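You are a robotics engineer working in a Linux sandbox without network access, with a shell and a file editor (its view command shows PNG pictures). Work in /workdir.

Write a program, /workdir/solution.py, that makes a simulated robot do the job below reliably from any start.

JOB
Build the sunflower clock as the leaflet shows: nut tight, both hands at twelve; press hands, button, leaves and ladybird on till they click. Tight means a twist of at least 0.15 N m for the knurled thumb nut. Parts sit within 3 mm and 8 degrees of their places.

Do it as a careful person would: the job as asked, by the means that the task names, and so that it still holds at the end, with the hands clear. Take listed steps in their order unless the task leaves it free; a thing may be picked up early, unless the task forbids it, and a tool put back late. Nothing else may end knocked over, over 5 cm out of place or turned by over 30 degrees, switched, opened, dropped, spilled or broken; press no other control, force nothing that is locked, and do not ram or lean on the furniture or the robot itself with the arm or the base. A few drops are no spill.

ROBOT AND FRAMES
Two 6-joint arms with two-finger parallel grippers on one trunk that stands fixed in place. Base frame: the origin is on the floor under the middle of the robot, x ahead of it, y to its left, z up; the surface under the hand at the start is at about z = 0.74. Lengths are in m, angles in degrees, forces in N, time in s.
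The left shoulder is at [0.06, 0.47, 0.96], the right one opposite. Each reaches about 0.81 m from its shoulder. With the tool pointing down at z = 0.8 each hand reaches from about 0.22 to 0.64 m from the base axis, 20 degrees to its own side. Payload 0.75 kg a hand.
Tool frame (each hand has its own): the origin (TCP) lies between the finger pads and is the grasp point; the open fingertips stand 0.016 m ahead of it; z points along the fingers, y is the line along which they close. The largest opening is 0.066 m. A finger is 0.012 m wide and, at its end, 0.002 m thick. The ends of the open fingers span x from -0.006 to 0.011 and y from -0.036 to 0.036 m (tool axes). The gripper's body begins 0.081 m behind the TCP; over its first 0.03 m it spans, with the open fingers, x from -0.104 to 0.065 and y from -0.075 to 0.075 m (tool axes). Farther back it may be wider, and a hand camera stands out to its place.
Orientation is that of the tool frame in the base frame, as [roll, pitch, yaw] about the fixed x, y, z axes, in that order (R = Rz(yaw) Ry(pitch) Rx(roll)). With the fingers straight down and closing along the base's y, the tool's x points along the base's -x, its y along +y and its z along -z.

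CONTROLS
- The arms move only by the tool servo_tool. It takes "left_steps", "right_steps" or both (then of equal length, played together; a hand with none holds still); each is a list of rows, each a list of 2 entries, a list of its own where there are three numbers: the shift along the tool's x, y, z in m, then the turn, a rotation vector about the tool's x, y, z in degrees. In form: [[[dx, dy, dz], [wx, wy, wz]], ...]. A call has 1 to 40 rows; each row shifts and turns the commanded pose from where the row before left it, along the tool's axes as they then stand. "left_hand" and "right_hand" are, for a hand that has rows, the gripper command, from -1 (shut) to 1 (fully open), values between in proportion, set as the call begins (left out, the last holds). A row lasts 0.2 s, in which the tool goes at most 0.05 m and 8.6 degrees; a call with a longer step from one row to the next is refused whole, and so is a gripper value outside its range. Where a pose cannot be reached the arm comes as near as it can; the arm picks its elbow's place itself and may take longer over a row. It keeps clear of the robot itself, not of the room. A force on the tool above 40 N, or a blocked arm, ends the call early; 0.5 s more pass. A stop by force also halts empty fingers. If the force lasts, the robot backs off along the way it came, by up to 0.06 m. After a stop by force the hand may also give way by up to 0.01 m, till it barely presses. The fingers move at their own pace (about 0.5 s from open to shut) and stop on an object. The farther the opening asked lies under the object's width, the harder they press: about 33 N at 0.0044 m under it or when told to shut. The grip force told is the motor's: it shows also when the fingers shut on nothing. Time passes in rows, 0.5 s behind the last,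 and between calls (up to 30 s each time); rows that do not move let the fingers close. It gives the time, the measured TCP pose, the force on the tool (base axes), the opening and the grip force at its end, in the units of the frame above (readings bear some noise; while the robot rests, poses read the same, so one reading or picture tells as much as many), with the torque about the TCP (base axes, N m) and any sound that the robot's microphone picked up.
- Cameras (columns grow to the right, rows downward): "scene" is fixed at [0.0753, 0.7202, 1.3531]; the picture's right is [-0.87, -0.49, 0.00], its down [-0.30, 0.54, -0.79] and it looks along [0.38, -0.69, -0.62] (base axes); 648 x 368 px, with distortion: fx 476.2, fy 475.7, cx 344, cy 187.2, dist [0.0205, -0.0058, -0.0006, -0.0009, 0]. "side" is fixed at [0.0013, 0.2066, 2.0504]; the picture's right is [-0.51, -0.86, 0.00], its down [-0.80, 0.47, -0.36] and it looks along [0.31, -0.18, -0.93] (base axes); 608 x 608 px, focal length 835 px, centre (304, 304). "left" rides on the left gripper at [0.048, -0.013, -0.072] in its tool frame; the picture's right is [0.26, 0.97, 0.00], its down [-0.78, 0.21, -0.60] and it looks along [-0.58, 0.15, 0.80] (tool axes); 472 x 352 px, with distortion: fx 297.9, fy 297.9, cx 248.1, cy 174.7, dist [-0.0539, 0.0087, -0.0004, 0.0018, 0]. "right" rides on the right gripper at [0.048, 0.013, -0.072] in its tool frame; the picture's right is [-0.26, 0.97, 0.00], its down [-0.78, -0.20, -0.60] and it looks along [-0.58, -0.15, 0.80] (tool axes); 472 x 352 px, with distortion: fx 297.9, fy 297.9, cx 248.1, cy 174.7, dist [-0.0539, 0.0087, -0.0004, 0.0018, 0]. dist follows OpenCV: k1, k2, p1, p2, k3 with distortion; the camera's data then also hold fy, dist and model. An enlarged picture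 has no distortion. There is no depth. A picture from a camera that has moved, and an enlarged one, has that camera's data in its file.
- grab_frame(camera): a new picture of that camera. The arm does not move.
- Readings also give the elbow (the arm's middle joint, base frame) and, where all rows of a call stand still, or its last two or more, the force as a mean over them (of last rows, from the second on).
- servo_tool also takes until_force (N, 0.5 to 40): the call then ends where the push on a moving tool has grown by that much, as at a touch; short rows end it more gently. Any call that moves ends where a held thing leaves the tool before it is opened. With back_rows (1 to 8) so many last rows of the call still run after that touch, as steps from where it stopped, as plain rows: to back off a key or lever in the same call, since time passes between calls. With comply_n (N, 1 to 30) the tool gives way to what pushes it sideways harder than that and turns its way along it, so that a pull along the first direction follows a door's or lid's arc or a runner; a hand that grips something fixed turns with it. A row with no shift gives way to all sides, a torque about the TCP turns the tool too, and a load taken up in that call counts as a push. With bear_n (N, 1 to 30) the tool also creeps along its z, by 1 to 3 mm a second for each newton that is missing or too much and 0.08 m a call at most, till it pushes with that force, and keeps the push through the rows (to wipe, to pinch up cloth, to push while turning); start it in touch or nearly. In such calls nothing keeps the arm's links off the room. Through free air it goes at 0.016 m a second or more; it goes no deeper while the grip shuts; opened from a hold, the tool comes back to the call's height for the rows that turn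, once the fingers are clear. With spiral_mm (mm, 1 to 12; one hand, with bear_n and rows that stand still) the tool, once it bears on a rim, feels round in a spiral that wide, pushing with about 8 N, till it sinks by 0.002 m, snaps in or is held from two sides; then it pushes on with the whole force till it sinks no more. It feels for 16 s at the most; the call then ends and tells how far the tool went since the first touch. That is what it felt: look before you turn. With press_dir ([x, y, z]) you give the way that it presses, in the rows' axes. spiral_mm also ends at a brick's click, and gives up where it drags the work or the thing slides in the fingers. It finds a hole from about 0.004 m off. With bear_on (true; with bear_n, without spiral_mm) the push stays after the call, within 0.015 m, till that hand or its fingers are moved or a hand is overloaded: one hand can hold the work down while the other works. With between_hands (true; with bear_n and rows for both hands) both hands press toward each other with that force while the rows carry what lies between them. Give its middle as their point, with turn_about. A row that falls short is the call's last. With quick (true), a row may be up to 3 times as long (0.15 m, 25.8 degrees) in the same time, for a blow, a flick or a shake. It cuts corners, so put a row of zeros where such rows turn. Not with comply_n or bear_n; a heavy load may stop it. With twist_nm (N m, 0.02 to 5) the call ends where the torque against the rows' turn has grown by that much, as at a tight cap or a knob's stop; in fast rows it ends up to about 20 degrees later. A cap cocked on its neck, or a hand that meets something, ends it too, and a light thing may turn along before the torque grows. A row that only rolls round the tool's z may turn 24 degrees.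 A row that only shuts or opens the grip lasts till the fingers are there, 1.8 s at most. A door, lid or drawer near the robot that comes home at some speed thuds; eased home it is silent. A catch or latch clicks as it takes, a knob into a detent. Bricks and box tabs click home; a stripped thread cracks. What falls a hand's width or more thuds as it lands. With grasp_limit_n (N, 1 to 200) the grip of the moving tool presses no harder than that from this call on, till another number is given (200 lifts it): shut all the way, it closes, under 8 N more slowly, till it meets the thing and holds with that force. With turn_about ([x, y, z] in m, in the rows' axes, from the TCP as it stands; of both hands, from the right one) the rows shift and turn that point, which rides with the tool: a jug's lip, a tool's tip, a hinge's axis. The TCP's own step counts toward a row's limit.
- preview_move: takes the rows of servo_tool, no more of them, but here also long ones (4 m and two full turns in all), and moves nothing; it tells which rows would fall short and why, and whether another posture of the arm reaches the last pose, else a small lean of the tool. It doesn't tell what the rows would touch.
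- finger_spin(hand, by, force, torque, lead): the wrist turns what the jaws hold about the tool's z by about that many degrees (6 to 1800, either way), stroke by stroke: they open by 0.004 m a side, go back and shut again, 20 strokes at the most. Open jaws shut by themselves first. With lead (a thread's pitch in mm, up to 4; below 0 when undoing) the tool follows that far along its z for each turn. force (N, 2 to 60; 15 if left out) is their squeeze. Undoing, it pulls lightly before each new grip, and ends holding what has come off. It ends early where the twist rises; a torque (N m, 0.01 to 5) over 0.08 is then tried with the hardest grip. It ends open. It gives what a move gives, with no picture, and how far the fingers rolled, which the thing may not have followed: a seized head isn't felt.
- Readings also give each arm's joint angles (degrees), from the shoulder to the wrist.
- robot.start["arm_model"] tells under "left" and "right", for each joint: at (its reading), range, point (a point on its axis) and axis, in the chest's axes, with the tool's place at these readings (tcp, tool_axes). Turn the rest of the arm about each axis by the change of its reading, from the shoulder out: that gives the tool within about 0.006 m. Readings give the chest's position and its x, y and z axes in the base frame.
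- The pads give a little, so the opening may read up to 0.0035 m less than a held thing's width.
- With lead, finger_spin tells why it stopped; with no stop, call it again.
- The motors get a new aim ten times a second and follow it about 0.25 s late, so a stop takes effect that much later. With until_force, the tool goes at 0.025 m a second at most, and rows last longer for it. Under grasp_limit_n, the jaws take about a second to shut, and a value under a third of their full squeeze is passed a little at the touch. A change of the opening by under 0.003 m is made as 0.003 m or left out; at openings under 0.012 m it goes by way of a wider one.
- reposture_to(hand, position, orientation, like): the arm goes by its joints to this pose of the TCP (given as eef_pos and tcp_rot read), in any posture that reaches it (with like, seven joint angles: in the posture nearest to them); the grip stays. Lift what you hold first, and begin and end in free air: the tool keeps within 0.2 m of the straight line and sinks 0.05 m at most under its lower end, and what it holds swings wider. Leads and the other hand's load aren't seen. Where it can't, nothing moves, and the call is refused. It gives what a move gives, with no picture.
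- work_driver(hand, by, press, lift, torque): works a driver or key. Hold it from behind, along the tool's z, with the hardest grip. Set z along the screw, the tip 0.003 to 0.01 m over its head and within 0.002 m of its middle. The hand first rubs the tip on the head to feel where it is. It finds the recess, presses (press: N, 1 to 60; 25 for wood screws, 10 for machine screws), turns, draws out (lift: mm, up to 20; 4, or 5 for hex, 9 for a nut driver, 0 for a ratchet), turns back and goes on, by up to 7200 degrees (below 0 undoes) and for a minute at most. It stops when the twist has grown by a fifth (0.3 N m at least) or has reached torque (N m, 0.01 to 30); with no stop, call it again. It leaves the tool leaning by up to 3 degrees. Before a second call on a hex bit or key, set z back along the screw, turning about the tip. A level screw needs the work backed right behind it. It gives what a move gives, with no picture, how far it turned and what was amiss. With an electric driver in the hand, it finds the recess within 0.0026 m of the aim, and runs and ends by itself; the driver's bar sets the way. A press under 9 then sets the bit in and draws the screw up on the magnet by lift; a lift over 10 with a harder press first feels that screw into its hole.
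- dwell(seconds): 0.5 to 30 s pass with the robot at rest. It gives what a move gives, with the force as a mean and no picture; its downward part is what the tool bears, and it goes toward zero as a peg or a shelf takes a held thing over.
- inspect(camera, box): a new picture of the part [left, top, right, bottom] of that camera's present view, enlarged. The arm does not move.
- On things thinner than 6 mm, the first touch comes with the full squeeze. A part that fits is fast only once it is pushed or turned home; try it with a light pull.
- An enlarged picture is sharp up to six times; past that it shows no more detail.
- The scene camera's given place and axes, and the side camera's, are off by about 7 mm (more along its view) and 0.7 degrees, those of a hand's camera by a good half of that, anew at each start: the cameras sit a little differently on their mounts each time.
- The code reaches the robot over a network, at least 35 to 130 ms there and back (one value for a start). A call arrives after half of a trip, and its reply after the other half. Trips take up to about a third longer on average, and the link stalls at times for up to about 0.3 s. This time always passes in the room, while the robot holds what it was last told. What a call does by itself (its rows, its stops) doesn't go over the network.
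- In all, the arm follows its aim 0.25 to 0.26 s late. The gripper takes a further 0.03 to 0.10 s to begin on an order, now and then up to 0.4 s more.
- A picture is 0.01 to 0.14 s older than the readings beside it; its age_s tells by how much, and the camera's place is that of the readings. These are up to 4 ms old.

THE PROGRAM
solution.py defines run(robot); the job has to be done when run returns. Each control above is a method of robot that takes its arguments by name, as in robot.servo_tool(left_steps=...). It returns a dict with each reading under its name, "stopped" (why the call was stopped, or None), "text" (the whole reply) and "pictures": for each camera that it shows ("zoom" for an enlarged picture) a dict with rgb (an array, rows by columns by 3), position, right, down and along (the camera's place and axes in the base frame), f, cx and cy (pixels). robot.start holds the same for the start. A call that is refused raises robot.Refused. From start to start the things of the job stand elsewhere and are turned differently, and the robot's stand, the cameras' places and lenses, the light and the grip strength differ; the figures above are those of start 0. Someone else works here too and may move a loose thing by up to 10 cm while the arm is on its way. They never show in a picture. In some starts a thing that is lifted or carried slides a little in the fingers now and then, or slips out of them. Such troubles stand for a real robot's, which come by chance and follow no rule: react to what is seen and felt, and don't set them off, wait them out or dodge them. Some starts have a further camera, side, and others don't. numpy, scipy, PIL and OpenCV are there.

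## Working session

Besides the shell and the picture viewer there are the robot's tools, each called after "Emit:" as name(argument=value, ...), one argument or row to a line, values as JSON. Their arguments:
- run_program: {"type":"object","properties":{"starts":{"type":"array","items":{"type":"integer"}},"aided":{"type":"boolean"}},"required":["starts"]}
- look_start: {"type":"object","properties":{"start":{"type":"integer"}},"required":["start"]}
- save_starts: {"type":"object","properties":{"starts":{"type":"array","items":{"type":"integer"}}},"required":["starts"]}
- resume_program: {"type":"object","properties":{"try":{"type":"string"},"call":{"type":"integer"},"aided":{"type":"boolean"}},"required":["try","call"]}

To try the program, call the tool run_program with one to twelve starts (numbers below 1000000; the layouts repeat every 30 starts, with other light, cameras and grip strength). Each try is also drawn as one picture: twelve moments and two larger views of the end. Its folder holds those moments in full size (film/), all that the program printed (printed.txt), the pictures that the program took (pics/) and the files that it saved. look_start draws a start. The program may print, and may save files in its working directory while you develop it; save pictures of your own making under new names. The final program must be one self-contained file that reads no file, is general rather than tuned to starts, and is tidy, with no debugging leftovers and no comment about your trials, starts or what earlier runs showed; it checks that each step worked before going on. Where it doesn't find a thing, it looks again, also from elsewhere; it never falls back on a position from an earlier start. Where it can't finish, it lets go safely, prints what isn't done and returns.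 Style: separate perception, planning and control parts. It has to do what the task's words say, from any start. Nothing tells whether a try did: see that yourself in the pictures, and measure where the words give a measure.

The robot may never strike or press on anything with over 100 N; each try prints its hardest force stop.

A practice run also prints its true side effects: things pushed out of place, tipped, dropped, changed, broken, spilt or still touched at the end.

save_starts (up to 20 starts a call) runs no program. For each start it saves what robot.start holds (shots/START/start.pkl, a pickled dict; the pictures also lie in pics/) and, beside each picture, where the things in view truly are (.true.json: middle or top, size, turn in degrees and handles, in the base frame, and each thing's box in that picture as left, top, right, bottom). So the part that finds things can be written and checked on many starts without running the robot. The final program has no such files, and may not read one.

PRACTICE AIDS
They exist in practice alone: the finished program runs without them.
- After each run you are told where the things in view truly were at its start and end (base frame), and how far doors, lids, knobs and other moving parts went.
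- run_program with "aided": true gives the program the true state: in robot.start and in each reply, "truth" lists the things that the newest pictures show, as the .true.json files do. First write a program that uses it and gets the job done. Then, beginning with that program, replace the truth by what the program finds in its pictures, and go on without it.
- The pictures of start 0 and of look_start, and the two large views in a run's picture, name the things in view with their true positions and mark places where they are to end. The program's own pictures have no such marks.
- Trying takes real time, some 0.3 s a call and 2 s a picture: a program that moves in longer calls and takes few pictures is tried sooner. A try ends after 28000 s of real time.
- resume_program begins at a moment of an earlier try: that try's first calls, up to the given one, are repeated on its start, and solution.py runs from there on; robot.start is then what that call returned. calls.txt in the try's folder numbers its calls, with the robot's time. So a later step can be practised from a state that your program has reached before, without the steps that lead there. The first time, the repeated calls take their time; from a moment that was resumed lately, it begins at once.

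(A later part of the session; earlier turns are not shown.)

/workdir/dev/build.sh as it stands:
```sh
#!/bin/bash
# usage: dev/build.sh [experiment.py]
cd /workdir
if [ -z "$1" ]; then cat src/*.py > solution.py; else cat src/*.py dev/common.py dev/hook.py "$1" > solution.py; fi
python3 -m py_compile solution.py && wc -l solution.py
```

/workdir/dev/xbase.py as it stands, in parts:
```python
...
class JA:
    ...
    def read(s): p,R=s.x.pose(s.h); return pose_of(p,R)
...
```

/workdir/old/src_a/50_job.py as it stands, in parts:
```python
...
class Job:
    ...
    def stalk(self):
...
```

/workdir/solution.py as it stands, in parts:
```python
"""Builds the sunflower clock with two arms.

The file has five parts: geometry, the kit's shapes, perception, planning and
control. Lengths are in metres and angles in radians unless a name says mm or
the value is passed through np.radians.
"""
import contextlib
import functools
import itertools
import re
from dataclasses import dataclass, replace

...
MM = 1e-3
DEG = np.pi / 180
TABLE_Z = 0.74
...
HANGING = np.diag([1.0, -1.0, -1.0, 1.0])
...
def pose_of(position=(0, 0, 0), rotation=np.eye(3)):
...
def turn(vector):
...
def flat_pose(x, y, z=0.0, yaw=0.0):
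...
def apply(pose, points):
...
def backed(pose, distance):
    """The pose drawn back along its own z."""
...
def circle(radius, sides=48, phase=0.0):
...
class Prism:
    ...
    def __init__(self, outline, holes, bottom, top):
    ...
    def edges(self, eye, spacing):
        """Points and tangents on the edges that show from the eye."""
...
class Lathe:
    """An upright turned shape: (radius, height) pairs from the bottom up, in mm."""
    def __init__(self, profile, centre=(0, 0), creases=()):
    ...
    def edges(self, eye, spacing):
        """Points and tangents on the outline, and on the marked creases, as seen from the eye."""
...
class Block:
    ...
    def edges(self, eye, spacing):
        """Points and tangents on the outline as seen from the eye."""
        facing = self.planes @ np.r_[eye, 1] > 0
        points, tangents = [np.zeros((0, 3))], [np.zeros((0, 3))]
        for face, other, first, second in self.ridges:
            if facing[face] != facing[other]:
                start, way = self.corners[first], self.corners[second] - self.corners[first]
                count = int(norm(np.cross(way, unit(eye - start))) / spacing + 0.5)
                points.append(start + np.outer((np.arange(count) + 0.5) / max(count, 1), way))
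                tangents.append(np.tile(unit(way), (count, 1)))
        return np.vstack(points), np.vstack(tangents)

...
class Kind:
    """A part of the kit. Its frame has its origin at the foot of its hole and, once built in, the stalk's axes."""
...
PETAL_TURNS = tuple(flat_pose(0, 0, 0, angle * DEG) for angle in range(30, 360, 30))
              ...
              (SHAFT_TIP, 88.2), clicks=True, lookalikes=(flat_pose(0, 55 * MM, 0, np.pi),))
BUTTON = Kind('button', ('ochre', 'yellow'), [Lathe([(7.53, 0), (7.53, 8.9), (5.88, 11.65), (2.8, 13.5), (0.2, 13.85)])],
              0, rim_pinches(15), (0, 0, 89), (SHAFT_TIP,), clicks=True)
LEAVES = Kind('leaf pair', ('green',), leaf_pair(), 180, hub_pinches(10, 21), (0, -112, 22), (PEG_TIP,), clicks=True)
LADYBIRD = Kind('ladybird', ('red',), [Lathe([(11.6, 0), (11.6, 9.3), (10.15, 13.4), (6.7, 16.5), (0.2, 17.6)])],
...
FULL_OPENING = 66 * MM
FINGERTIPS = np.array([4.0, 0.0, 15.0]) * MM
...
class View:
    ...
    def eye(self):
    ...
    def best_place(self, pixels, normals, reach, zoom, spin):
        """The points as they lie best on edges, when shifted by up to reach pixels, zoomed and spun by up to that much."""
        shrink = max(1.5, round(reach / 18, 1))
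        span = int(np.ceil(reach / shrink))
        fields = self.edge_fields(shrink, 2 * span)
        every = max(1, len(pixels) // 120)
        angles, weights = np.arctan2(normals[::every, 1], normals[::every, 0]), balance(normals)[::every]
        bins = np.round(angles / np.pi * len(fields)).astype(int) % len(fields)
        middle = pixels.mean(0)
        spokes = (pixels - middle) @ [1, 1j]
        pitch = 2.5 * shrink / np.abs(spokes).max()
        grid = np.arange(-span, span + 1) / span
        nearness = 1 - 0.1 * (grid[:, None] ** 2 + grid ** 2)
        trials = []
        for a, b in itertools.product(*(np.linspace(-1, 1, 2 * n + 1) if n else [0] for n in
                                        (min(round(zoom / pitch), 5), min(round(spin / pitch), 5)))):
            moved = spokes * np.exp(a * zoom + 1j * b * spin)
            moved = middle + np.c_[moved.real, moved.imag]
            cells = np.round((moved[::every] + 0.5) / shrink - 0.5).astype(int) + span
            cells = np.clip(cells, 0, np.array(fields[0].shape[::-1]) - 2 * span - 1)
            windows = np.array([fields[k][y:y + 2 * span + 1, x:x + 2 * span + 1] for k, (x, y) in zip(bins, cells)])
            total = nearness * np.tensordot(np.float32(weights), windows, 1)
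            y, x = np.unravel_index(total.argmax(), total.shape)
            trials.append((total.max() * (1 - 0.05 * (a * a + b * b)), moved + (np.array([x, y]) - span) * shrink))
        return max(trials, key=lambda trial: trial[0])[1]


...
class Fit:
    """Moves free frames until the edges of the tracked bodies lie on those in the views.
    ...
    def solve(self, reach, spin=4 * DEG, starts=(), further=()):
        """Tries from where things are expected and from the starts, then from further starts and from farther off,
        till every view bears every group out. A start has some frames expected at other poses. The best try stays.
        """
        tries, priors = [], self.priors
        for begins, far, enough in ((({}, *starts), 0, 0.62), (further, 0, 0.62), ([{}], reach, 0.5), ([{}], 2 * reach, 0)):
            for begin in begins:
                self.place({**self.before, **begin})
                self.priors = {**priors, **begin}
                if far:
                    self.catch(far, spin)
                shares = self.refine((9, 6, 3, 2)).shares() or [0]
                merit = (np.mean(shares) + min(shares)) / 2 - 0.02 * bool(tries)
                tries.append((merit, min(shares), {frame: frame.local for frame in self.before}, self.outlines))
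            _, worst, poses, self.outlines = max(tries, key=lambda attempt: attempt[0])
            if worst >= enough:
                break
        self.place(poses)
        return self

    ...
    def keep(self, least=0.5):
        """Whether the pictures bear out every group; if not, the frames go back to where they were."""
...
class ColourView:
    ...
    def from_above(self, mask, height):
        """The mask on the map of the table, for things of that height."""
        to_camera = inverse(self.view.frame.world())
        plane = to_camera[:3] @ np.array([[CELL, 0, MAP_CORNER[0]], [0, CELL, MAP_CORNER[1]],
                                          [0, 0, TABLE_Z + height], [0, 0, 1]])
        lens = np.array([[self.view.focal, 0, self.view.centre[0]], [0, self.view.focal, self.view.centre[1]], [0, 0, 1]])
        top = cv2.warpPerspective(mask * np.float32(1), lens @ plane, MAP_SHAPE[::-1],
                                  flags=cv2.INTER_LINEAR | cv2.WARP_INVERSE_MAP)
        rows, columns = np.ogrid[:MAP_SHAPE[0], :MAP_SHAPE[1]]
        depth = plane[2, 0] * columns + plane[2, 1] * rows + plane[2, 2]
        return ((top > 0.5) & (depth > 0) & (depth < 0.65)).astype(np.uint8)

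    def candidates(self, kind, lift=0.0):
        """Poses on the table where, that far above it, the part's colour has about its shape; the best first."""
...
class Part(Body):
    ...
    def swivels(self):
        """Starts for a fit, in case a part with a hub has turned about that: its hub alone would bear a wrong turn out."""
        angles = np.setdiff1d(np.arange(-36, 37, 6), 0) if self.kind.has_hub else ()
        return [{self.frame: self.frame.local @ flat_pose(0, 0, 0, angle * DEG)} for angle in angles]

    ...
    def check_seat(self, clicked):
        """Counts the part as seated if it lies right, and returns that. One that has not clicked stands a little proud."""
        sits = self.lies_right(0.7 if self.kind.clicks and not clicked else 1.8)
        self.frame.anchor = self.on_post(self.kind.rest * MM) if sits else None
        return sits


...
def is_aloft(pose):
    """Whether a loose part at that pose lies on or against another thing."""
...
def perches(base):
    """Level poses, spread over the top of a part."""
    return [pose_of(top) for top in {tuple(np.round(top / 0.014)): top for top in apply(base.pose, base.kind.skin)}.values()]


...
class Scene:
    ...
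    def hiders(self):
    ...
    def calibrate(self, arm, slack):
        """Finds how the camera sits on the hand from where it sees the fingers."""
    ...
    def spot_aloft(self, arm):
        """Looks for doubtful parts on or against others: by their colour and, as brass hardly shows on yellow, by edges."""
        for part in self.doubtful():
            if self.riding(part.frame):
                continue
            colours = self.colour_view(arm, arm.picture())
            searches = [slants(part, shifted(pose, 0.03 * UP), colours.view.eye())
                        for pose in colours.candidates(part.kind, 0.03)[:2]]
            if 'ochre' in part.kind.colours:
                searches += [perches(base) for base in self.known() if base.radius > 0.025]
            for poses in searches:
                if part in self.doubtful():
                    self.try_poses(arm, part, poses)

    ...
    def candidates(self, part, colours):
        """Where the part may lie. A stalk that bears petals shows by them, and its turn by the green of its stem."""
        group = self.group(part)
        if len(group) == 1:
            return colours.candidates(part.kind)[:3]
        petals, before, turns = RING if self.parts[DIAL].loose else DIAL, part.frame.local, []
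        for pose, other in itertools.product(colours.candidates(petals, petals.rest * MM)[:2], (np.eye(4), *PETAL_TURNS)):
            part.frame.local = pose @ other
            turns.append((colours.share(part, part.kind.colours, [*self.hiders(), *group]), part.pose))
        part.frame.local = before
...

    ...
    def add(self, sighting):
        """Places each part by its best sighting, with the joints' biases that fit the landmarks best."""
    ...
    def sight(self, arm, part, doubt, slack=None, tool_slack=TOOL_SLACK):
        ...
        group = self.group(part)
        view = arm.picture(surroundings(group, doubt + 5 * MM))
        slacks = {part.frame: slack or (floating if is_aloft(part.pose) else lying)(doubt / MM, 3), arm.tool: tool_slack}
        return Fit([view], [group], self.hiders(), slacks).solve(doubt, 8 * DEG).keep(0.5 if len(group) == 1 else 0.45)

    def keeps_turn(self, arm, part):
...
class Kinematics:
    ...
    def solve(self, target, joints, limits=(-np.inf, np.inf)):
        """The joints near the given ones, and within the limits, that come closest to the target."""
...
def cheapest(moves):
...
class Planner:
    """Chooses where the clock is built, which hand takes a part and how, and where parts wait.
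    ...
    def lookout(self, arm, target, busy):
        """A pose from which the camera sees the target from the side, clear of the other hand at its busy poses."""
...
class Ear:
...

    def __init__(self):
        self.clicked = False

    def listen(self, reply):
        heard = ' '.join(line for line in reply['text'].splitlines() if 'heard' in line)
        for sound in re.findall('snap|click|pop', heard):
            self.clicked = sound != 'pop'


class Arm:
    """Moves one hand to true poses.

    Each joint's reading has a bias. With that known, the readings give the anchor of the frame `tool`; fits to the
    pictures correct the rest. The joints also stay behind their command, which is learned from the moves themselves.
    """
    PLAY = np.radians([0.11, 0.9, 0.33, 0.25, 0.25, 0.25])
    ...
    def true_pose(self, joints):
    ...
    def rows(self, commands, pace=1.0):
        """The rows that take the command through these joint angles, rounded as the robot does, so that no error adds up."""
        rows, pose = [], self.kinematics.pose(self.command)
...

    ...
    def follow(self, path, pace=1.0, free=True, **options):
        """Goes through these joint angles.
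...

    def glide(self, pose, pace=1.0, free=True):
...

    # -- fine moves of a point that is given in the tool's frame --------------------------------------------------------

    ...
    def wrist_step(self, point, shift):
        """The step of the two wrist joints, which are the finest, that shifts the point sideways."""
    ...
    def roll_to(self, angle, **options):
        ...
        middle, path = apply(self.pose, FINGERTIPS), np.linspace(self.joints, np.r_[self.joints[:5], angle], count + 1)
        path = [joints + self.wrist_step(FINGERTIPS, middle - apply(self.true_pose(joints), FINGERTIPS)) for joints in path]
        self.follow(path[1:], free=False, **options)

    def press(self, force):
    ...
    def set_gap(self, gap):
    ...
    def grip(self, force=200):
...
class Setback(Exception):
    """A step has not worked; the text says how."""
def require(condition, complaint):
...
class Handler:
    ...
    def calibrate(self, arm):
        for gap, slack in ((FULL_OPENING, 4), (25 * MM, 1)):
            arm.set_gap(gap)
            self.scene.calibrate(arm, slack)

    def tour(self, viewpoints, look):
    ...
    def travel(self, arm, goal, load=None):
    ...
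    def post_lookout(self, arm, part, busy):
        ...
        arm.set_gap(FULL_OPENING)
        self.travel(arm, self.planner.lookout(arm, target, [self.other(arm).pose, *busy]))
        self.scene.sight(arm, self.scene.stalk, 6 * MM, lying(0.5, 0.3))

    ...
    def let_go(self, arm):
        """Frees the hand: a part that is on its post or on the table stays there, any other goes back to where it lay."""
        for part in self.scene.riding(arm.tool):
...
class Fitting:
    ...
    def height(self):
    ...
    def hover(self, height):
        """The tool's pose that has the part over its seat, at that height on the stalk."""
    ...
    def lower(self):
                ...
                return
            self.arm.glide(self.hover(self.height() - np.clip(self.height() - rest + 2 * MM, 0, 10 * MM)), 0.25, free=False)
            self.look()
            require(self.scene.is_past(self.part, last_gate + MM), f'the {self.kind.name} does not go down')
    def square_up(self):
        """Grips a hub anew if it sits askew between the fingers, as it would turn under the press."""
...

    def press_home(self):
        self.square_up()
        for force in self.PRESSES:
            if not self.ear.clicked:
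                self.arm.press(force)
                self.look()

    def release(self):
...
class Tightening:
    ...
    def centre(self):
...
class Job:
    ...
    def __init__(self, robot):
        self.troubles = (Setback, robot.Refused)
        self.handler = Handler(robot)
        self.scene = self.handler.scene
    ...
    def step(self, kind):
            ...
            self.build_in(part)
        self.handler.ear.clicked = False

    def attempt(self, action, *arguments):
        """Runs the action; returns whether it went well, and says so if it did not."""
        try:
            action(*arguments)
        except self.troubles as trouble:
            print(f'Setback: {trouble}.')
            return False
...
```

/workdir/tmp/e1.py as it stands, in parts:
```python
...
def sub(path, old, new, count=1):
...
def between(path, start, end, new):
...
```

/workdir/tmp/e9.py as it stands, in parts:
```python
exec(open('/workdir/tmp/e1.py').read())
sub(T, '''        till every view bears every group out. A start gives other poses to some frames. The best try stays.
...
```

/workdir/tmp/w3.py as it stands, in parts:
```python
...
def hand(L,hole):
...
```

```bash
cd /workdir; cat src/30_kin.py src/35_plan.py
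```

```text
# =============================================================================
# Planning: the arm's kinematics
# =============================================================================

class Kinematics:
    """One arm's six joints, from the model that the robot gives."""
    WEIGHTS = np.repeat([1.0, 0.15], 3)
    LEAST_BEND = 18 * DEG

    def __init__(self, model, chest):
        real = self.real = [k for k, axis in enumerate(model['axis']) if any(axis)]
        self.zero = np.radians(model['at'])[real]
        self.limits = np.radians(model['range'])[real].T
        self.points = apply(chest, np.array(model['point'])[real])
        self.axes = unit(np.array(model['axis'])[real]) @ chest[:3, :3].T
        self.tool = chest @ pose_of(model['tcp'], nearest_rotation(np.array(model['tool_axes']).T))
        self.shoulder, elbow, wrist = self.points[[1, 2, 4]]
        links = np.array([elbow - self.shoulder, wrist - elbow, self.tool[:3, 3] - wrist])
        self.lengths = norm(links)
        self.bearing = bearing_of(wrist - self.shoulder)
        self.slopes = np.arctan2(links[:, 2], links @ heading(self.bearing))
        self.limits[0, 2] = self.zero[2] + self.slopes[1] - self.slopes[0] + self.LEAST_BEND

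    def forward(self, joints):
        """The tool's pose and its Jacobian in base axes."""
        pose, points, axes = np.eye(4), [], []
        for point, axis, angle in zip(self.points, self.axes, joints - self.zero):
            points.append(apply(pose, point))
            axes.append(pose[:3, :3] @ axis)
            rotation = turn(axis * angle)
            pose = pose @ pose_of(point - rotation @ point, rotation)
        pose, axes = pose @ self.tool, np.array(axes)
        return pose, np.vstack([np.cross(axes, pose[:3, 3] - points).T, axes.T])

    def pose(self, joints):
        return self.forward(joints)[0]

    def correction(self, joints, target, damping=1e-4, movable=True):
        """A step of the joints toward the target that stays small where the wrist is stretched, and the error."""
        pose, jacobian = self.forward(joints)
        error = self.WEIGHTS * np.r_[target[:3, 3] - pose[:3, 3], turn_vector(target[:3, :3] @ pose[:3, :3].T)]
        jacobian = self.WEIGHTS[:, None] * jacobian * movable
        return np.linalg.solve(jacobian.T @ jacobian + damping * np.eye(6), jacobian.T @ error), norm(error)

    def solve(self, target, joints, limits=(-np.inf, np.inf)):
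        """The joints near the given ones, and within the limits, that come closest to the target."""
        joints = np.clip(joints, *limits)
        for _ in range(15):
            step, miss = self.correction(joints, target)
            if miss < 0.02 * MM:
                break
            blocked = np.where(step > 0, joints >= limits[1], joints <= limits[0])
            if blocked.any():
                step, _ = self.correction(joints, target, movable=~blocked)
            joints = np.clip(joints + step * min(1, 0.5 / max(np.abs(step).max(), 1e-9)), *limits)
        return joints

    def rough_posture(self, target):
        """The joints, with the elbow up and the forearm unrolled, that put the wrist where the target needs it."""
        away = target[:3, 3] - self.lengths[2] * target[:3, 2] - self.shoulder
        bearing, rise = bearing_of(away), np.arctan2(away[2], np.hypot(*away[:2]))
        bend = np.arccos(min(norm(away) / self.lengths[:2].sum(), 1))
        slopes = [rise + bend, rise - bend, np.arctan2(target[2, 2], target[:3, 2] @ heading(bearing))]
        joints = self.zero.copy()
        joints[0] += np.sign(self.axes[0, 2]) * wrap(bearing - self.bearing)
        joints[[1, 2, 4]] -= np.diff(np.r_[0, slopes - self.slopes])
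        roll = yaw_of(target @ HANGING) - yaw_of(self.tool @ HANGING) - bearing + self.bearing
        joints[3], joints[5] = 0, wrap(joints[5] + np.sign(self.axes[5, 2]) * roll)
        return joints

    def leeway(self, joints):
        """How far the joints stay from their limits, as an angle at the shoulder."""
        return (np.minimum(joints - self.limits[0], self.limits[1] - joints) * [1, 1, 0.5, 1, 1, 0.5]).min()


# =============================================================================
# Planning: grips, places and ways
# =============================================================================

@dataclass
class Move:
    """One arm takes a part and sets it down at the goal, a pose on the table or on the stalk."""
    cost: float
    arm: object
    pinch: Pinch
    hold: np.ndarray        # the tool's pose in the part's frame
    goal: np.ndarray = None


def hold_of(pinch, tilt):
    """The tool's pose in the part's frame; a tilt leans the camera's side down, which lengthens the reach."""
    over = flat_pose(*np.array([pinch.x, pinch.y, pinch.z]) * MM, pinch.bearing * DEG)
    lean = pose_of(np.sin(tilt * DEG) * np.array([-4, 0, 5]) * MM, turn((0, tilt * DEG, 0)))
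    return over @ lean @ HANGING @ pose_of(-FINGERTIPS)


def opening_for(pinch):
    return (pinch.width + (11 if pinch.width > 45 else 18)) * MM


def footprint(kind, pose):
    return apply(pose, kind.rim)


def bulk(pose):
    """Points spread over the body and the wrist of a hand at that pose."""
    body = itertools.product(np.linspace(-104, 66, 6), np.linspace(-75, 75, 5), (-81, -130))
    return apply(pose, np.array([*body, *box_corners((-40, 40), (-40, 40), (-40, -170, -210))]) * MM)


def deck_gap(pose, opening):
    """How much nearer the robot would let a hand come to its deck, whose edge runs along y."""
    half = np.array([(2, opening / 2 / MM + 4, -26), (-4, 54, -72), (3, 54, -92), (34, 6, -87), (15, 24, -162)]) * MM
    beyond = apply(pose, np.vstack([half, half * [1, -1, 1]]))[:, ::2] - DECK_EDGE
    return (norm(np.maximum(beyond, 0)) + np.minimum(beyond.max(1), 0)).min() - 15 * MM


def clock_footprint(pose, waiting=LADYBIRD):
    """The table that the clock covers by the time that the waiting part is built in."""
    spread = [kind for kind in (RING, LEAVES) if kind is RING or STEPS.index(kind) < STEPS.index(waiting)]
    return np.vstack([footprint(STALK, pose)] + [footprint(kind, pose @ kind.seat_pose()) for kind in spread])


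def room_map(point_sets):
    """For each cell of the table, how far it is from the nearest of the points."""
    free = np.ones(MAP_SHAPE, np.uint8)
    for points in point_sets:
        free[cells_of(points)] = 0
    return cv2.distanceTransform(free, cv2.DIST_L2, 5) * CELL


def shortfall(value, wanted, step):
    return (np.maximum(wanted - value, 0) / step) ** 2


def cheapest(moves):
    return min((move for move in moves if np.isfinite(move.cost)), key=lambda move: move.cost, default=None)


class Planner:
    """Chooses where the clock is built, which hand takes a part and how, and where parts wait.

    It only uses the table within the outline of where the kit lay at first, and takes a leaning card to stand
    right behind that.
    """
    FINGERS = {side: (finger_shape(side), finger_root(side)) for side in (-1, 1)}
    EASY_REACH, FAR_REACH = 0.54, 0.57
    STRANGER_HEIGHTS = (0.02, 0.04, 0.06)
    CLOCK_MARGIN = 16 * MM

    def __init__(self, scene):
        self.scene, self.arms = scene, scene.arms
        points = np.vstack([footprint(part.kind, part.pose)[:, :2] for part in scene.known()])
        self.area = ConvexHull(points).equations
        ys = np.arange(-0.45, 0.6, 0.015)
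        far = self.area[self.area[:, 0] > 0.7]
        xs = (-(np.outer(ys, far[:, 1]) + far[:, 2]) / far[:, 0]).min(1).clip(0.55, points[:, 0].max()) + 0.025
        self.card = np.vstack([np.c_[xs + 0.5 * h, ys, np.full(len(ys), TABLE_Z + h)] for h in np.arange(0, 0.27, 0.02)])
        self.stem_side = 1 if scene.parts[LEAVES].pose[1, 3] >= 0 else -1
        self.site = scene.stalk.pose

    # -- what a pose costs ------------------------------------------------------------------------------------------

    def obstacles(self, without=None, riders=False):
        """Points on all that stands about but one part, and but what rides on that unless asked for."""
        strangers = self.scene.strangers
        columns = [np.c_[strangers, np.full(len(strangers), TABLE_Z + h)] for h in self.STRANGER_HEIGHTS]
        left_out = [without, *(self.scene.riding(without.frame) if without and not riders else ())]
        parts = [footprint(part.kind, part.pose) for part in self.scene.known() if part not in left_out]
        return np.vstack([self.card, *columns, *parts])

    def clearance(self, arm, pose, opening, obstacles):
        """How far the hand at that pose stays from the obstacles, and its body from the table and the robot's deck."""
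        points = apply(inverse(pose), obstacles[norm(obstacles - pose[:3, 3]) < 0.2])
        gaps = [apply(pose, block.corners)[:, 2] - TABLE_Z + 5 * MM for block in (PALM, CAMERA_HOUSING)]
        gaps += [block.distance(points) for block in (PALM, CAMERA_HOUSING)]
        for side, blocks in self.FINGERS.items():
            gaps += [block.distance(points - [0, side * opening / 2, 0]) for block in blocks]
        return min(np.concatenate(gaps).min(), deck_gap(arm.as_read(pose), opening))

    @staticmethod
    def strain(arm, pose):
        """Grows as the arm nears the end of its reach or has to roll its forearm."""
        joints = arm.kinematics.rough_posture(pose) - arm.bias * [0, 1, 1, 0, 0, 0]
        leeway = arm.kinematics.leeway(joints)
        sideways = abs(pose[:3, 2] @ heading(bearing_of(pose[:3, 3] - arm.kinematics.shoulder) + np.pi / 2))
        roll = np.arctan2(sideways, abs(np.sin(joints[4])) + 0.1)
        if leeway < -1 * DEG or roll > 55 * DEG:
            return np.inf
        return shortfall(leeway, 15 * DEG, 6 * DEG) + shortfall(leeway, 5 * DEG, 2 * DEG) + (roll / (40 * DEG)) ** 2

    def cost(self, arm, pose, opening, obstacles):
        strain = self.strain(arm, pose)
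        if np.isinf(strain):
            return strain
        clearance = self.clearance(arm, pose, opening, obstacles)
        return strain + shortfall(clearance, 14 * MM, 8 * MM) + shortfall(clearance, 3 * MM, 2 * MM)

    def grips(self, part, tilts):
        """The ways to take the part, the best first."""
        obstacles, moves = self.obstacles(part, riders=True), []
        probes = footprint(part.kind, part.pose)[::len(part.kind.rim) // 12]
        hiders = [other for other in self.scene.known() if other not in self.scene.group(part)]
        covers = [footprint(rider.kind, rider.frame.local)[:, :2] / MM for rider in self.scene.riding(part.frame)]
        pinches = [p for p in part.kind.pinches if all(norm(cover - (p.x, p.y)).min() > 25 for cover in covers)]
        for arm, pinch, tilt in itertools.product(self.arms, pinches, tilts):
            hold = hold_of(pinch, tilt)
            cost = self.cost(arm, part.pose @ hold, opening_for(pinch), obstacles) + (tilt / 25) ** 2 + pinch.cost
            if np.isfinite(cost):
                unseen = hidden(probes, apply(part.pose @ hold, arm.camera.local[:3, 3]), hiders).mean()
                moves.append(Move(cost + 4 * unseen, arm, pinch, hold))
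        return sorted(moves, key=lambda move: move.cost)

    def transfer(self, part, goals, tilts):
        """The best way to bring the part to one of the goals with a single grip."""
        obstacles, grips, moves = self.obstacles(part), self.grips(part, tilts), []
        for arm in self.arms:
            for grip in [grip for grip in grips if grip.arm is arm][:1 if part.kind.period == 0 else None]:
                moves += [replace(grip, goal=goal, cost=grip.cost + self.cost(
                    arm, goal @ grip.hold, grip.pinch.width * MM + 6 * MM, obstacles)) for goal in goals]
        return cheapest(moves)

    def mounting(self, part):
        """The best way to take the part and put it on the stalk."""
        seat = self.scene.stalk.pose @ part.kind.seat_pose()
        goals = [seat @ flat_pose(0, 0, 0, angle * DEG) for angle in range(0, 360, part.kind.period or 15)]
        return self.transfer(part, goals, (0, 12, 22) if part.kind in (RING, DIAL) else (0,))

    # -- places on the table ----------------------------------------------------------------------------------------

    def overhang(self, points):
        return (points[..., :2] @ self.area[:, :2].T + self.area[:, 2]).max((-1, -2))

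    def waiting(self):
        return [part for part in self.scene.known() if part.loose and part is not self.scene.stalk]

    @staticmethod
    def gap(part, points):
        return look_up(room_map([points]), footprint(part.kind, part.pose)).min()

    def awkwardness(self, pose):
        """Small where both hands reach straight down on the shaft, and the hand on the leaves' side along the stem."""
        reach = max(self.reaches(pose, NUT).values())
        stem = self.stem_side * wrap(yaw_of(pose) - np.pi / 2)
        stem_end = apply(pose, (0, STEM_END.y * MM, 0))
        return (shortfall(-reach, -0.53, 0.02) + (wrap(stem - 103 * DEG) / (7 * DEG)) ** 2
                + shortfall(stem_end[0], 0.28, 0.01))

    def reaches(self, site, kind):
        """How far each arm has to reach for the part's place on a clock that lies there."""
        seat = apply(site, np.array(kind.seat or (0, 0, 0)) * MM)
        return {arm: norm((seat - arm.kinematics.shoulder)[:2]) for arm in self.arms}

    def stalk_is_handy(self, kind):
        """Whether the stalk lies well for that step. After the nut, one hand's reach is enough."""
        if STEPS.index(kind) > STEPS.index(NUT):
            return min(self.reaches(self.scene.stalk.pose, kind).values()) < self.FAR_REACH
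        return self.awkwardness(self.scene.stalk.pose) < 5

    def choose_site(self):
        """Where the stalk is to lie: handy, and with few parts in the way."""
        rooms = {part: room_map([footprint(part.kind, part.pose)]) for part in self.waiting()}
        strangers = room_map([self.scene.strangers])

        def cost(pose):
            moved = sum(1 + (part.radius / 0.05) ** 2 for part, room in rooms.items()
                        if look_up(room, clock_footprint(pose, part.kind)).min() < self.CLOCK_MARGIN)
            return (self.awkwardness(pose) + moved + shortfall(-self.overhang(footprint(STALK, pose)), -5 * MM, 7 * MM)
                    + shortfall(look_up(strangers, clock_footprint(pose)).min(), 0.03, 5 * MM))

        sites = [flat_pose(x, y, TABLE_Z, self.stem_side * stem * DEG + np.pi / 2) for x in np.arange(0.28, 0.395, 0.01)
                 for y in np.arange(-0.05, 0.055, 0.01) for stem in (98, 103, 108)]
        self.site = min((site for site in sites if self.awkwardness(site) < 1.5), key=cost)

    def builders(self, kind):
        """The arms that reach the part's place on the clock."""
        reaches = self.reaches(self.site, kind)
        return [arm for arm in self.arms if reaches[arm] < max(min(reaches.values()), self.FAR_REACH) + MM]

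    def parking(self, part, reserved=(), may_displace=False):
        """The best way to set the part down at a free place, from which it can be built in or is nearer to that."""
        kind, others = part.kind, [other for other in self.scene.known() if other not in self.scene.group(part)]
        small = [other for other in others if may_displace and other.radius < 0.04 and other.loose]
        kept = [footprint(other.kind, other.pose) for other in others if other not in small]
        room = room_map([*kept, self.scene.strangers, *reserved])
        if kind is not STALK:
            room = np.minimum(room, room_map([clock_footprint(self.site, kind)]) - self.CLOCK_MARGIN + 5 * MM)
        small_rooms = [room_map([footprint(other.kind, other.pose)]) for other in small]
        places = np.array([(x, y, TABLE_Z) for x in np.arange(0.2, 0.65, 0.012) for y in np.arange(-0.35, 0.5, 0.012)])
        places = places[self.overhang(places[:, None]) < 0]
        outline = kind.rim[::max(1, len(kind.rim) // 150)]
        pinched = np.mean([(pinch.x, pinch.y, 0) for pinch in kind.pinches], axis=0) * MM
        wanted = 0.012 if part.radius > 0.05 else 0.028
        grips, obstacles, moves = self.grips(part, (0, 15, 25, 33, 40, 46, 52)), self.obstacles(part), []
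        for arm in self.arms:
            shoulder = arm.kinematics.shoulder
            for grip in [grip for grip in grips if grip.arm is arm][:5]:
                for spin in (0,) if kind.period == 0 else (0, -25, 25):
                    yaws = (yaw_of(part.pose) + spin * DEG + np.arctan2(*(places - shoulder).T[1::-1])
                            - bearing_of(part.pose[:3, 3] - shoulder))
                    turns = Rotation.from_rotvec(np.outer(yaws, UP)).as_matrix()
                    points, fingertips, wrists = (places[:, None] + np.einsum('nij,kj->nki', turns, local) for local in (
                        outline, [pinched], [grip.hold[:3, 3] - arm.kinematics.lengths[2] * grip.hold[:3, 2]]))
                    reach = np.min([norm((fingertips[:, 0] - builder.kinematics.shoulder)[:, :2])
                                    for builder in self.builders(kind)], axis=0)
                    gap = look_up(room, points).min(1)
                    costs = (np.maximum(reach - self.EASY_REACH, 0) / 0.01 + shortfall(gap, wanted, 8 * MM)
                             + np.where(gap < 6 * MM, np.inf, 0) + shortfall(-self.overhang(points), 0, 6 * MM)
                             + sum(2.0 * (look_up(other, points).min(1) < wanted) for other in small_rooms)
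                             + shortfall(places[:, 0], 0.285, 0.015) + norm(places - part.pose[:3, 3]) / 0.1)
                    stretch = norm(wrists[:, 0] - shoulder)
                    ranks = costs + shortfall(-stretch, -0.55, 0.015) + shortfall(stretch, 0.3, 0.03)
                    for best in np.argsort(ranks)[:4]:
                        goal = pose_of(places[best], turns[best])
                        cost = self.cost(arm, goal @ grip.hold, opening_for(grip.pinch), obstacles)
                        moves.append(replace(grip, goal=goal, cost=grip.cost + costs[best] + cost))
        return cheapest(moves)

    # -- ways -------------------------------------------------------------------------------------------------------

    def way(self, arm, goal, load=None):
        """Joint angles that go up, across and down to the goal, as low as is clear of everything."""
        obstacles = np.vstack([self.obstacles(load), *(bulk(other.pose) for other in self.arms if other is not arm)])
        carried = load and Block(apply(load.frame.local, load.hull) / MM)
        low_points = np.vstack([FINGERTIPS[None]] + ([carried.corners] if load else []))

        def raised(pose, height):
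            return shifted(pose, UP * max(0, TABLE_Z + height - apply(pose, low_points)[:, 2].min()))

        def clearance(joints):
            pose = arm.true_pose(joints)
            gap = self.clearance(arm, pose, arm.gap, obstacles)
            return min(gap, carried.distance(apply(inverse(pose), obstacles)).min()) if load else gap

        options = []
        for height, timing in itertools.product((0.045, 0.075, 0.135) if load else (0.135,), (1, 0.35, 3)):
            rise, above = arm.line(raised(arm.pose, height)), raised(goal, height)
            first, last = rise[-1], arm.joints_for(above)
            across = []
            for share in np.linspace(0, 1, int(np.abs((last - first) / [1, 1, 2, 3, 3, 3]).max() / (4 * DEG)) + 2)[1:]:
                joints = first + (last - first) * np.r_[[share] * 5, share ** timing]
                pose = arm.true_pose(joints)
                level = (1 - share) * arm.true_pose(first)[2, 3] + share * above[2, 3]
                across.append(arm.joints_for(shifted(pose, UP * (level - pose[2, 3])), joints))
            gap = min(clearance(joints) for joints in across)
            options.append((min(gap, 15 * MM), -len(options), rise + across + arm.line(goal, across[-1])))
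            if gap >= 15 * MM:
                break
        return max(options)[2]

    def lookout(self, arm, target, busy):
        """A pose from which the camera sees the target from the side, clear of the other hand at its busy poses."""
        obstacles = np.vstack([self.obstacles(), *map(bulk, busy)])
        hiders = [body for body in self.scene.hiders() if body not in arm.bodies]
        probes = target + np.c_[circle(0.012, 8), np.zeros(8)]
        options = []
        for swing, distance, dip in itertools.product(range(-45, 46, 15), (0.29, 0.32, 0.35), (20, 28)):
            toward = heading(bearing_of(arm.kinematics.shoulder - target) + swing * DEG)
            rotation = turn(UP * bearing_of(toward)) @ turn((0, 20 * DEG, 0)) @ HANGING[:3, :3]
            camera = target + distance * (np.cos(dip * DEG) * toward + np.sin(dip * DEG) * UP)
            pose = pose_of(camera - rotation @ (arm.camera.local[:3, 3] * [1, 0, 1]), rotation)
            cramped = shortfall(self.clearance(arm, pose, FULL_OPENING, obstacles), 30 * MM, 10 * MM)
            options.append(Move(self.strain(arm, pose) + cramped + 3 * hidden(probes, camera, hiders).mean()
                                + (swing / 45) ** 2 + (distance - 0.29) / 0.05 + (dip - 20) / 8, arm, None, None, pose))
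        return cheapest(options).goal

    @staticmethod
    def viewpoint(arm, x, y, z, inward=0, tilt=-10):
        """A pose that faces ahead or so many degrees inward, with y counted toward the arm's own side."""
        side = np.sign(arm.kinematics.shoulder[1])
        return flat_pose(x, side * y, z, np.pi - side * inward * DEG) @ pose_of(rotation=turn((0, tilt * DEG, 0))) @ HANGING
```

```bash
cd /workdir; grep -h "calibrate_f" runs/03[0-9]_*/log.txt runs/040*/log.txt | awk '{print $2, $(NF-2)}' | sort | uniq -c | sort -k3 | head -14; grep -c . /dev/null; grep -n "creases\|phase=" src/*.py; awk 'length>120 {print FILENAME": "FNR": "length}' src/*.py; which pyflakes flake8 pycodestyle pylint; python3 -c "import pyflakes" ; cat tmp/e1.py; grep -l Traceback runs/03[0-9]_*/log.txt runs/04*/log.txt; grep -n "ear\." dev/*.py | head
```

```text
      2 ~ 0.87
      1 ~ 0.88
      2 ~ 0.90
      5 ~ 0.91
      4 ~ 0.92
      6 ~ 0.93
     22 ~ 0.94
     34 ~ 0.95
     49 ~ 0.96
     77 ~ 0.97
     76 ~ 0.98
     83 ~ 0.99
     39 ~ 1.00
0
src/00_head.py:110:def circle(radius, sides=48, phase=0.0):
src/00_head.py:171:    def __init__(self, profile, centre=(0, 0), creases=()):
src/00_head.py:174:        self.creases = creases
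src/00_head.py:181:        """Points and tangents on the outline, and on the marked creases, as seen from the eye."""
src/00_head.py:192:            angles = angles[(below | above) if index in self.creases else (below != above)]
src/10_kit.py: 168: 121
src/20_track.py: 104: 123
src/20_track.py: 255: 124
src/22_colour.py: 76: 122
src/25_scene.py: 41: 123
src/25_scene.py: 53: 123
src/25_scene.py: 121: 125
src/25_scene.py: 230: 124
src/25_scene.py: 262: 122
src/25_scene.py: 346: 121
src/35_plan.py: 85: 121
src/35_plan.py: 229: 121
src/35_plan.py: 298: 124
src/40_arm.py: 112: 125
src/40_arm.py: 177: 121
src/40_arm.py: 229: 124
src/50_job.py: 195: 122
src/50_job.py: 322: 124
import re
def sub(path, old, new, count=1):
    s = open(path).read()
    assert s.count(old) >= 1, (path, old)
    assert count != 1 or s.count(old) == 1, (path, old, s.count(old))
    open(path, 'w').write(s.replace(old, new))
def between(path, start, end, new):
    s = open(path).read()
    assert s.count(start) == 1, (path, start, s.count(start))
    a = s.index(start); b = s.index(end, a) if end else len(s)
    open(path, 'w').write(s[:a] + new + s[b:])
H, K, T, C, S, N, P, A, J = ('/workdir/src/' + n + '.py' for n in '00_head 10_kit 20_track 22_colour 25_scene 30_kin 35_plan 40_arm 50_job'.split())
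runs/034_start1/log.txt
runs/034_start2/log.txt
runs/034_start3/log.txt
runs/034_start31/log.txt
runs/034_start32/log.txt
runs/034_start35/log.txt
runs/034_start39/log.txt
runs/034_start4/log.txt
runs/034_start53/log.txt
runs/034_start7/log.txt
runs/035_start1/log.txt
runs/035_start3/log.txt
runs/035_start32/log.txt
runs/035_start35/log.txt
runs/035_start4/log.txt
runs/039_start72/log.txt
dev/x2.py:16:    h.ear.clicked = True
dev/x2.py:31:        a = h.ear.clicked
dev/x2.py:33:        b = h.ear.clicked
dev/x2.py:36:        out.append(f'{variant}{a:d}{b:d}' + ('' if b else f'>{h.ear.clicked:d}'))which: no pyflakes in (/usr/local/sbin:/usr/local/bin:/usr/sbin:/usr/bin:/sbin:/bin)
which: no flake8 in (/usr/local/sbin:/usr/local/bin:/usr/sbin:/usr/bin:/sbin:/bin)
which: no pycodestyle in (/usr/local/sbin:/usr/local/bin:/usr/sbin:/usr/bin:/sbin:/bin)
which: no pylint in (/usr/local/sbin:/usr/local/bin:/usr/sbin:/usr/bin:/sbin:/bin)
Traceback (most recent call last):
  File "<string>", line 1, in <module>
    import pyflakes
ModuleNotFoundError: No module named 'pyflakes'
```

```bash
cd /workdir; for r in runs/034_* runs/035_*; do grep -A40 Traceback $r/log.txt | grep -E "^[A-Za-z.]*(Error|Exception|Setback|Refused|Stop)" | head -1; done | sort | uniq -c; sed -n 120,190p dev/hook.py | cut -c1-200
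```

```text
     15 RuntimeError: no progress
    if STALK not in T: return
    S = truth_pose(T[STALK]); note('   truth stalk', S[:3, 3] / MM, yaw_of(S) / DEG, 'tilt', T[STALK]['tilt'], 'mine', job.scene.stalk.pose[:3, 3] / MM, yaw_of(job.scene.stalk.pose) / DEG)
    for k in STEPS:
        if k in T:
            r = inverse(S) @ truth_pose(T[k]); p = job.scene.parts[k]
            if r[2, 3] > 5 * MM or T[k]['tilt'] > 3 or not p.loose:
                if k is Dev.current or Dev.current is None: note('   truth', k.name, r[:3, 3] / MM, f'{yaw_of(r) / DEG:.1f}', 'tilt', T[k]['tilt'], 'age', Dev.calls - T[k]['call'], 'mine', p.frame.loc
def _stepped(job, kind):
    Dev.current = kind
    if Dev.truth: true_state(job)
    if sys.exc_info()[0] is None:
        checkpoint(job, kind.name.split()[0] + ('_tight' if kind is NUT and job.tight else ''))
def _surveyed(h):
    if Dev.truth: h.arms[0].robot.grab_frame(camera='scene')
    words = []
    for k, p in h.scene.parts.items():
        t = next((t for n, t in Dev.truth.items() if KINDS.get(n) is k), None)
        if p.loose: words.append(f'{k.name[:4]} {p.certainty:.2f}' + (f'/{norm((p.pose - truth_pose(t))[:3, 3]) / MM:.0f}' if t else ''))
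    note('   found', *words, 'offsets', *[np.degrees(a.bias).round(1) for a in h.arms])
def run(robot):
    os.makedirs('ov', exist_ok=True); os.makedirs('rec', exist_ok=True); Dev.log = open('log.txt', 'w'); t0 = time.time()
    for cls, names in ((Handler, 'survey take set_down relay place_stalk let_go post_lookout inspect_seat'), (Job, 'step'), (Fitting, 'aim lower release push_from_above'), (Tightening, 'stroke')):
        for name in names.split(): _traced(cls, name)
    _after(Job, 'step', _stepped); _after(Handler, 'survey', _surveyed)
    _after(Fitting, 'look', lambda f, *a: note('   at', (f.offset() / U).round(1), f'h {f.height() / MM:.1f}', 'corr', *[(step_between(a.tool.anchor, a.pose) / U).round(1) for a in (f.arm, f.observer)
    _after(Fitting, 'pass_gate', lambda f, g: note(f'   gate {g / MM:.0f} end'))
    _after(Arm, 'settle', lambda a, goal, point, *t: note('   settled', ((apply(a.pose, point) - apply(goal, point)) / MM).round(1), f'{norm(turn_vector(inverse(goal) @ a.pose)) / DEG:.1f}'))
    _after(Scene, 'add', lambda s, g: g.maybe_aloft and note('   aloft', g.part.kind.name, f'{g.certainty:.2f}', ((inverse(s.stalk.pose) @ g.place())[:3, 3] / MM).round(1), f'yaw {yaw_of(inverse(s.sta
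    _after(Arm, 'feel', lambda a, *t: note('   felt'))
    _after(Scene, 'find_on_post', lambda s, arms, p: note('   on post', (p.frame.local[:3, 3] / MM).round(1), f'yaw {yaw_of(p.frame.local) / DEG:.1f} tilt {tilt_of(p.frame.local) / DEG:.1f}'))
    _after(Tightening, 'look', lambda t: note('   nut', (t.nut.frame.local[:3, 3] / MM).round(1), 'tool', (step_between(t.round_nut(yaw_of(t.turner.pose @ HANGING)), t.turner.pose) / U).round(1)))
    _after(Handler, 'check_hold', lambda h, arm, part: note('   hold', (step_between(inverse(h.origins[part].hold), part.frame.local) / U).round(1), f'gap {arm.gap / MM:.1f}'))
    for name in ('sight', 'sight_held', 'spot', 'spot_aloft', 'watch', 'calibrate', 'review'):
        if hasattr(Scene, name): _recorded(name)
    try: experiment(Spy(robot))
    except Exception:
        note(traceback.format_exc()); print(traceback.format_exc()[-150:])
    pickle.dump(MOVES, open('moves.pkl', 'wb'))
    print('calls', Dev.calls, 'real', round(time.time() - t0), 'cpu', round(time.process_time()))
Dev.current = None
```

```bash
cd /workdir; grep -h "\. inspect" runs/03[6-9]_*/log.txt runs/040*/log.txt | head -3; grep -h "\. dwell" runs/03[6-9]_*/log.txt runs/040*/log.txt | sed 's/^[^ ]* *//' | sort | uniq -c
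cat > tmp/e40.py <<'EOF'
exec(open('/workdir/tmp/e1.py').read())
between(H, '"""Builds the sunflower clock', 'import contextlib', '''"""Builds the sunflower clock with two arms.

The hand cameras find the parts by colour and measure them by fitting their shapes to the edges in enlarged
pictures. The stalk is laid where both arms reach it. Then one hand brings each part to its post, in the leaflet's
order, while the other looks on from the side or holds the stalk. After a setback the hands let go, look for all
loose parts afresh and go on from there.

The file has five parts: geometry, the kit's shapes, perception, planning and control. Lengths are in metres and
angles in radians; the measures of shapes and grips, and the slacks of fits, are in mm and degrees.
"""
''')
sub(H, '''def circle(radius, sides=48, phase=0.0):
    angles = phase + np.arange''', '''def circle(radius, sides=48):
    angles = np.arange''')
sub(H, 'centre=(0, 0), creases=()):', 'centre=(0, 0)):')
sub(H, '        self.creases = creases\n', '')
sub(H, 'on the outline, and on the marked creases, as seen', 'on the outline as seen')
sub(H, 'angles[(below | above) if index in self.creases else (below != above)]', 'angles[below != above]')
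sub(K, '''BUTTON = Kind('button', ('ochre', 'yellow'), [Lathe([(7.53, 0), (7.53, 8.9), (5.88, 11.65), (2.8, 13.5), (0.2, 13.85)])],
              0, rim''', '''BUTTON = Kind('button', ('ochre', 'yellow'),
              [Lathe([(7.53, 0), (7.53, 8.9), (5.88, 11.65), (2.8, 13.5), (0.2, 13.85)])],
              0, rim''')
sub(T, 'The points as they lie best on edges, when shifted by up to reach pixels, zoomed and spun by up to that much.',
       'The points as they lie best on edges, when shifted (in pixels), zoomed and spun by up to that much.')
sub(T, '''        for begins, far, enough in ((({}, *starts), 0, 0.62), (further, 0, 0.62), ([{}], reach, 0.5), ([{}], 2 * reach, 0)):
''', '''        stages = ((({}, *starts), 0, 0.62), (further, 0, 0.62), ([{}], reach, 0.5), ([{}], 2 * reach, 0))
        for begins, far, enough in stages:
''')
sub(C, '''        lens = np.array([[self.view.focal, 0, self.view.centre[0]], [0, self.view.focal, self.view.centre[1]], [0, 0, 1]])
''', '''        lens = np.diag([self.view.focal, self.view.focal, 1])
        lens[:2, 2] = self.view.centre
''')
sub(S, 'Starts for a fit, in case a part with a hub has turned about that: its hub alone would bear a wrong turn out.',
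       'Starts for a fit, in case a part has turned about its hub: that alone would bear a wrong turn out.')
sub(S, 'Counts the part as seated if it lies right, and returns that. One that has not clicked stands a little proud.',
       'Counts the part as seated if it lies right, and returns that. Till it clicks, it stands a little proud.')
sub(S, '''    return [pose_of(top) for top in {tuple(np.round(top / 0.014)): top for top in apply(base.pose, base.kind.skin)}.values()]
''', '''    one_per_cell = {tuple(np.round(top / 0.014)): top for top in apply(base.pose, base.kind.skin)}
    return [pose_of(top) for top in one_per_cell.values()]
''')
sub(S, 'Looks for doubtful parts on or against others: by their colour and, as brass hardly shows on yellow, by edges.',
       'Looks for doubtful parts on or against others: by colour and, as brass hardly shows on yellow, by edges.')
sub(S, '''        for pose, other in itertools.product(colours.candidates(petals, petals.rest * MM)[:2], (np.eye(4), *PETAL_TURNS)):
''', '''        heads = colours.candidates(petals, petals.rest * MM)[:2]
        for pose, other in itertools.product(heads, (np.eye(4), *PETAL_TURNS)):
''')
sub(S, '''        slacks = {part.frame: slack or (floating if is_aloft(part.pose) else lying)(doubt / MM, 3), arm.tool: tool_slack}
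        return Fit([view], [group], self.hiders(), slacks).solve(doubt, 8 * DEG).keep(0.5 if len(group) == 1 else 0.45)
''', '''        slack = slack or (floating if is_aloft(part.pose) else lying)(doubt / MM, 3)
        fit = Fit([view], [group], self.hiders(), {part.frame: slack, arm.tool: tool_slack})
        return fit.solve(doubt, 8 * DEG).keep(0.5 if len(group) == 1 else 0.45)
''')
sub(P, '''        self.card = np.vstack([np.c_[xs + 0.5 * h, ys, np.full(len(ys), TABLE_Z + h)] for h in np.arange(0, 0.27, 0.02)])
''', '''        foot = np.c_[xs, ys, np.full(len(ys), TABLE_Z)]
        self.card = np.vstack([foot + (0.5 * height, 0, height) for height in np.arange(0, 0.27, 0.02)])
''')
sub(P, '''                    points, fingertips, wrists = (places[:, None] + np.einsum('nij,kj->nki', turns, local) for local in (
                        outline, [pinched], [grip.hold[:3, 3] - arm.kinematics.lengths[2] * grip.hold[:3, 2]]))
''', '''                    wrist = backed(grip.hold, arm.kinematics.lengths[2])[:3, 3]
                    points, fingertips, wrists = (places[:, None] + np.einsum('nij,kj->nki', turns, local)
                                                  for local in (outline, [pinched], [wrist]))
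''')
sub(P, '''        return flat_pose(x, side * y, z, np.pi - side * inward * DEG) @ pose_of(rotation=turn((0, tilt * DEG, 0))) @ HANGING
''', '''        lean = pose_of(rotation=turn((0, tilt * DEG, 0)))
        return flat_pose(x, side * y, z, np.pi - side * inward * DEG) @ lean @ HANGING
''')
sub(P, '"""A pose from which the camera sees the target from the side, clear of the other hand at its busy poses."""',
       '"""The move to where the camera sees the target from the side, clear of the other hand at its busy poses."""')
sub(P, 'return cheapest(options).goal', 'return cheapest(options)')
between(A, '    def __init__(self):\n        self.clicked = False', '\n\nclass Arm', '''    def __init__(self):
        self.last_sound = None

    @property
    def clicked(self):
        return self.last_sound in ('snap', 'click')

    def listen(self, reply):
        heard = ' '.join(line for line in reply['text'].splitlines() if 'heard' in line)
        for sound in re.findall('snap|click|pop', heard):
            self.last_sound = sound

    def forget(self):
        self.last_sound = None
''')
sub(A, 'The rows that take the command through these joint angles, rounded as the robot does, so that no error adds up.',
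       'The rows that take the command through these joint angles, rounded as the robot does, lest errors add up.')
sub(A, '''    # -- fine moves of a point that is given in the tool's frame --------------------------------------------------------''',
       '''    # -- fine moves of a point that is given in the tool's frame ----------------------------------------------------''')
sub(A, '''        path = [joints + self.wrist_step(FINGERTIPS, middle - apply(self.true_pose(joints), FINGERTIPS)) for joints in path]
        self.follow(path[1:], free=False, **options)
''', '''        steps = [self.wrist_step(FINGERTIPS, middle - apply(self.true_pose(joints), FINGERTIPS)) for joints in path]
        self.follow((path + steps)[1:], free=False, **options)
''')
sub(J, '''        for gap, slack in ((FULL_OPENING, 4), (25 * MM, 1)):
            arm.set_gap(gap)
            self.scene.calibrate(arm, slack)
''', '''        """Finds how the camera sits on the hand. If the fingers do not show well, it tries over another background."""
        for viewpoint in (*self.VIEWPOINTS[0][:2], self.REST):
            seen = []
            for gap, slack in ((FULL_OPENING, 4), (25 * MM, 1)):
                arm.set_gap(gap)
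                seen.append(self.scene.calibrate(arm, slack))
            if all(seen):
                return
            arm.glide(Planner.viewpoint(arm, *viewpoint))
        raise Setback(f'the {arm.side} camera does not show the fingers well')
''')
sub(J, '''        self.travel(arm, self.planner.lookout(arm, target, [self.other(arm).pose, *busy]))
''', '''        move = self.planner.lookout(arm, target, [self.other(arm).pose, *busy])
        require(move, 'the clock lies out of reach')
        self.travel(arm, move.goal)
''')
sub(J, 'Frees the hand: a part that is on its post or on the table stays there, any other goes back to where it lay.',
       'Frees the hand: a part on its post or on the table stays there, any other goes back to where it lay.')
sub(J, '''            self.arm.glide(self.hover(self.height() - np.clip(self.height() - rest + 2 * MM, 0, 10 * MM)), 0.25, free=False)
''', '''            descent = np.clip(self.height() - rest + 2 * MM, 0, 10 * MM)
            self.arm.glide(self.hover(self.height() - descent), 0.25, free=False)
''')
sub(J, '''    def press_home(self):
        self.square_up()
        for force in self.PRESSES:
            if not self.ear.clicked:
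''', '''    def press_home(self):
        """Presses ever harder till the part clicks, even if the hand pulls it out again as it lets up."""
        self.ear.forget()
        self.square_up()
        for force in self.PRESSES:
            if not self.ear.last_sound:
''')
sub(J, 'self.handler.ear.clicked = False', 'self.handler.ear.forget()')
sub(J, '        self.troubles = (Setback, robot.Refused)\n', '')
sub(J, '''    def attempt(self, action, *arguments):
        """Runs the action; returns whether it went well, and says so if it did not."""
        try:
            action(*arguments)
        except self.troubles as trouble:
''', '''    @staticmethod
    def attempt(action, *arguments):
        """Runs the action and returns whether it went well. No fault may keep the hands from letting go afterwards."""
        try:
            action(*arguments)
        except Exception as trouble:
''')
EOF
python3 tmp/e40.py && dev/build.sh && awk 'length>120 {print FILENAME": "FNR": "length}' src/*.py; grep -n "# --" src/*.py | awk -F: '{print $1, length($3)}'
python3 - <<'EOF'
import ast,re,collections
src=open('/workdir/solution.py').read(); t=ast.parse(src)
words=collections.Counter(re.findall(r'[A-Za-z_][A-Za-z_0-9]*',src))
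names=set()
for n in ast.walk(t):
    if isinstance(n,(ast.FunctionDef,ast.ClassDef)): names.add(n.name)
    if isinstance(n,ast.Name) and isinstance(n.ctx,ast.Store): names.add(n.id)
    if isinstance(n,ast.Attribute) and isinstance(n.ctx,ast.Store): names.add(n.attr)
    if isinstance(n,ast.arg): names.add(n.arg)
    if isinstance(n,ast.alias): names.add(n.asname or n.name)
print([n for n in names if words[n]<2])
for f in ast.walk(t):
    if isinstance(f,ast.FunctionDef):
        st={n.id for n in ast.walk(f) if isinstance(n,ast.Name) and isinstance(n.ctx,ast.Store)}|{a.arg for a in f.args.args}
        ld={n.id for n in ast.walk(f) if isinstance(n,ast.Name) and isinstance(n.ctx,ast.Load)}
        u=st-ld-{'_'}
        if u: print(f.name,u)
ld={n.attr for n in ast.walk(t) if isinstance(n,ast.Attribute) and isinstance(n.ctx,ast.Load)}
print({n.attr for n in ast.walk(t) if isinstance(n,ast.Attribute) and isinstance(n.ctx,ast.Store)}-ld)
EOF
```

```text
      1 . dwell ['heard: pop']
      3 . dwell ['heard: snap']
2466 solution.py
src/25_scene.py 119
src/25_scene.py 119
src/35_plan.py 117
src/35_plan.py 117
src/35_plan.py 117
src/40_arm.py 117
src/40_arm.py 117
src/40_arm.py 117
src/40_arm.py 119
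[]
candidates {'count'}
set_down {'self'}
set()
```

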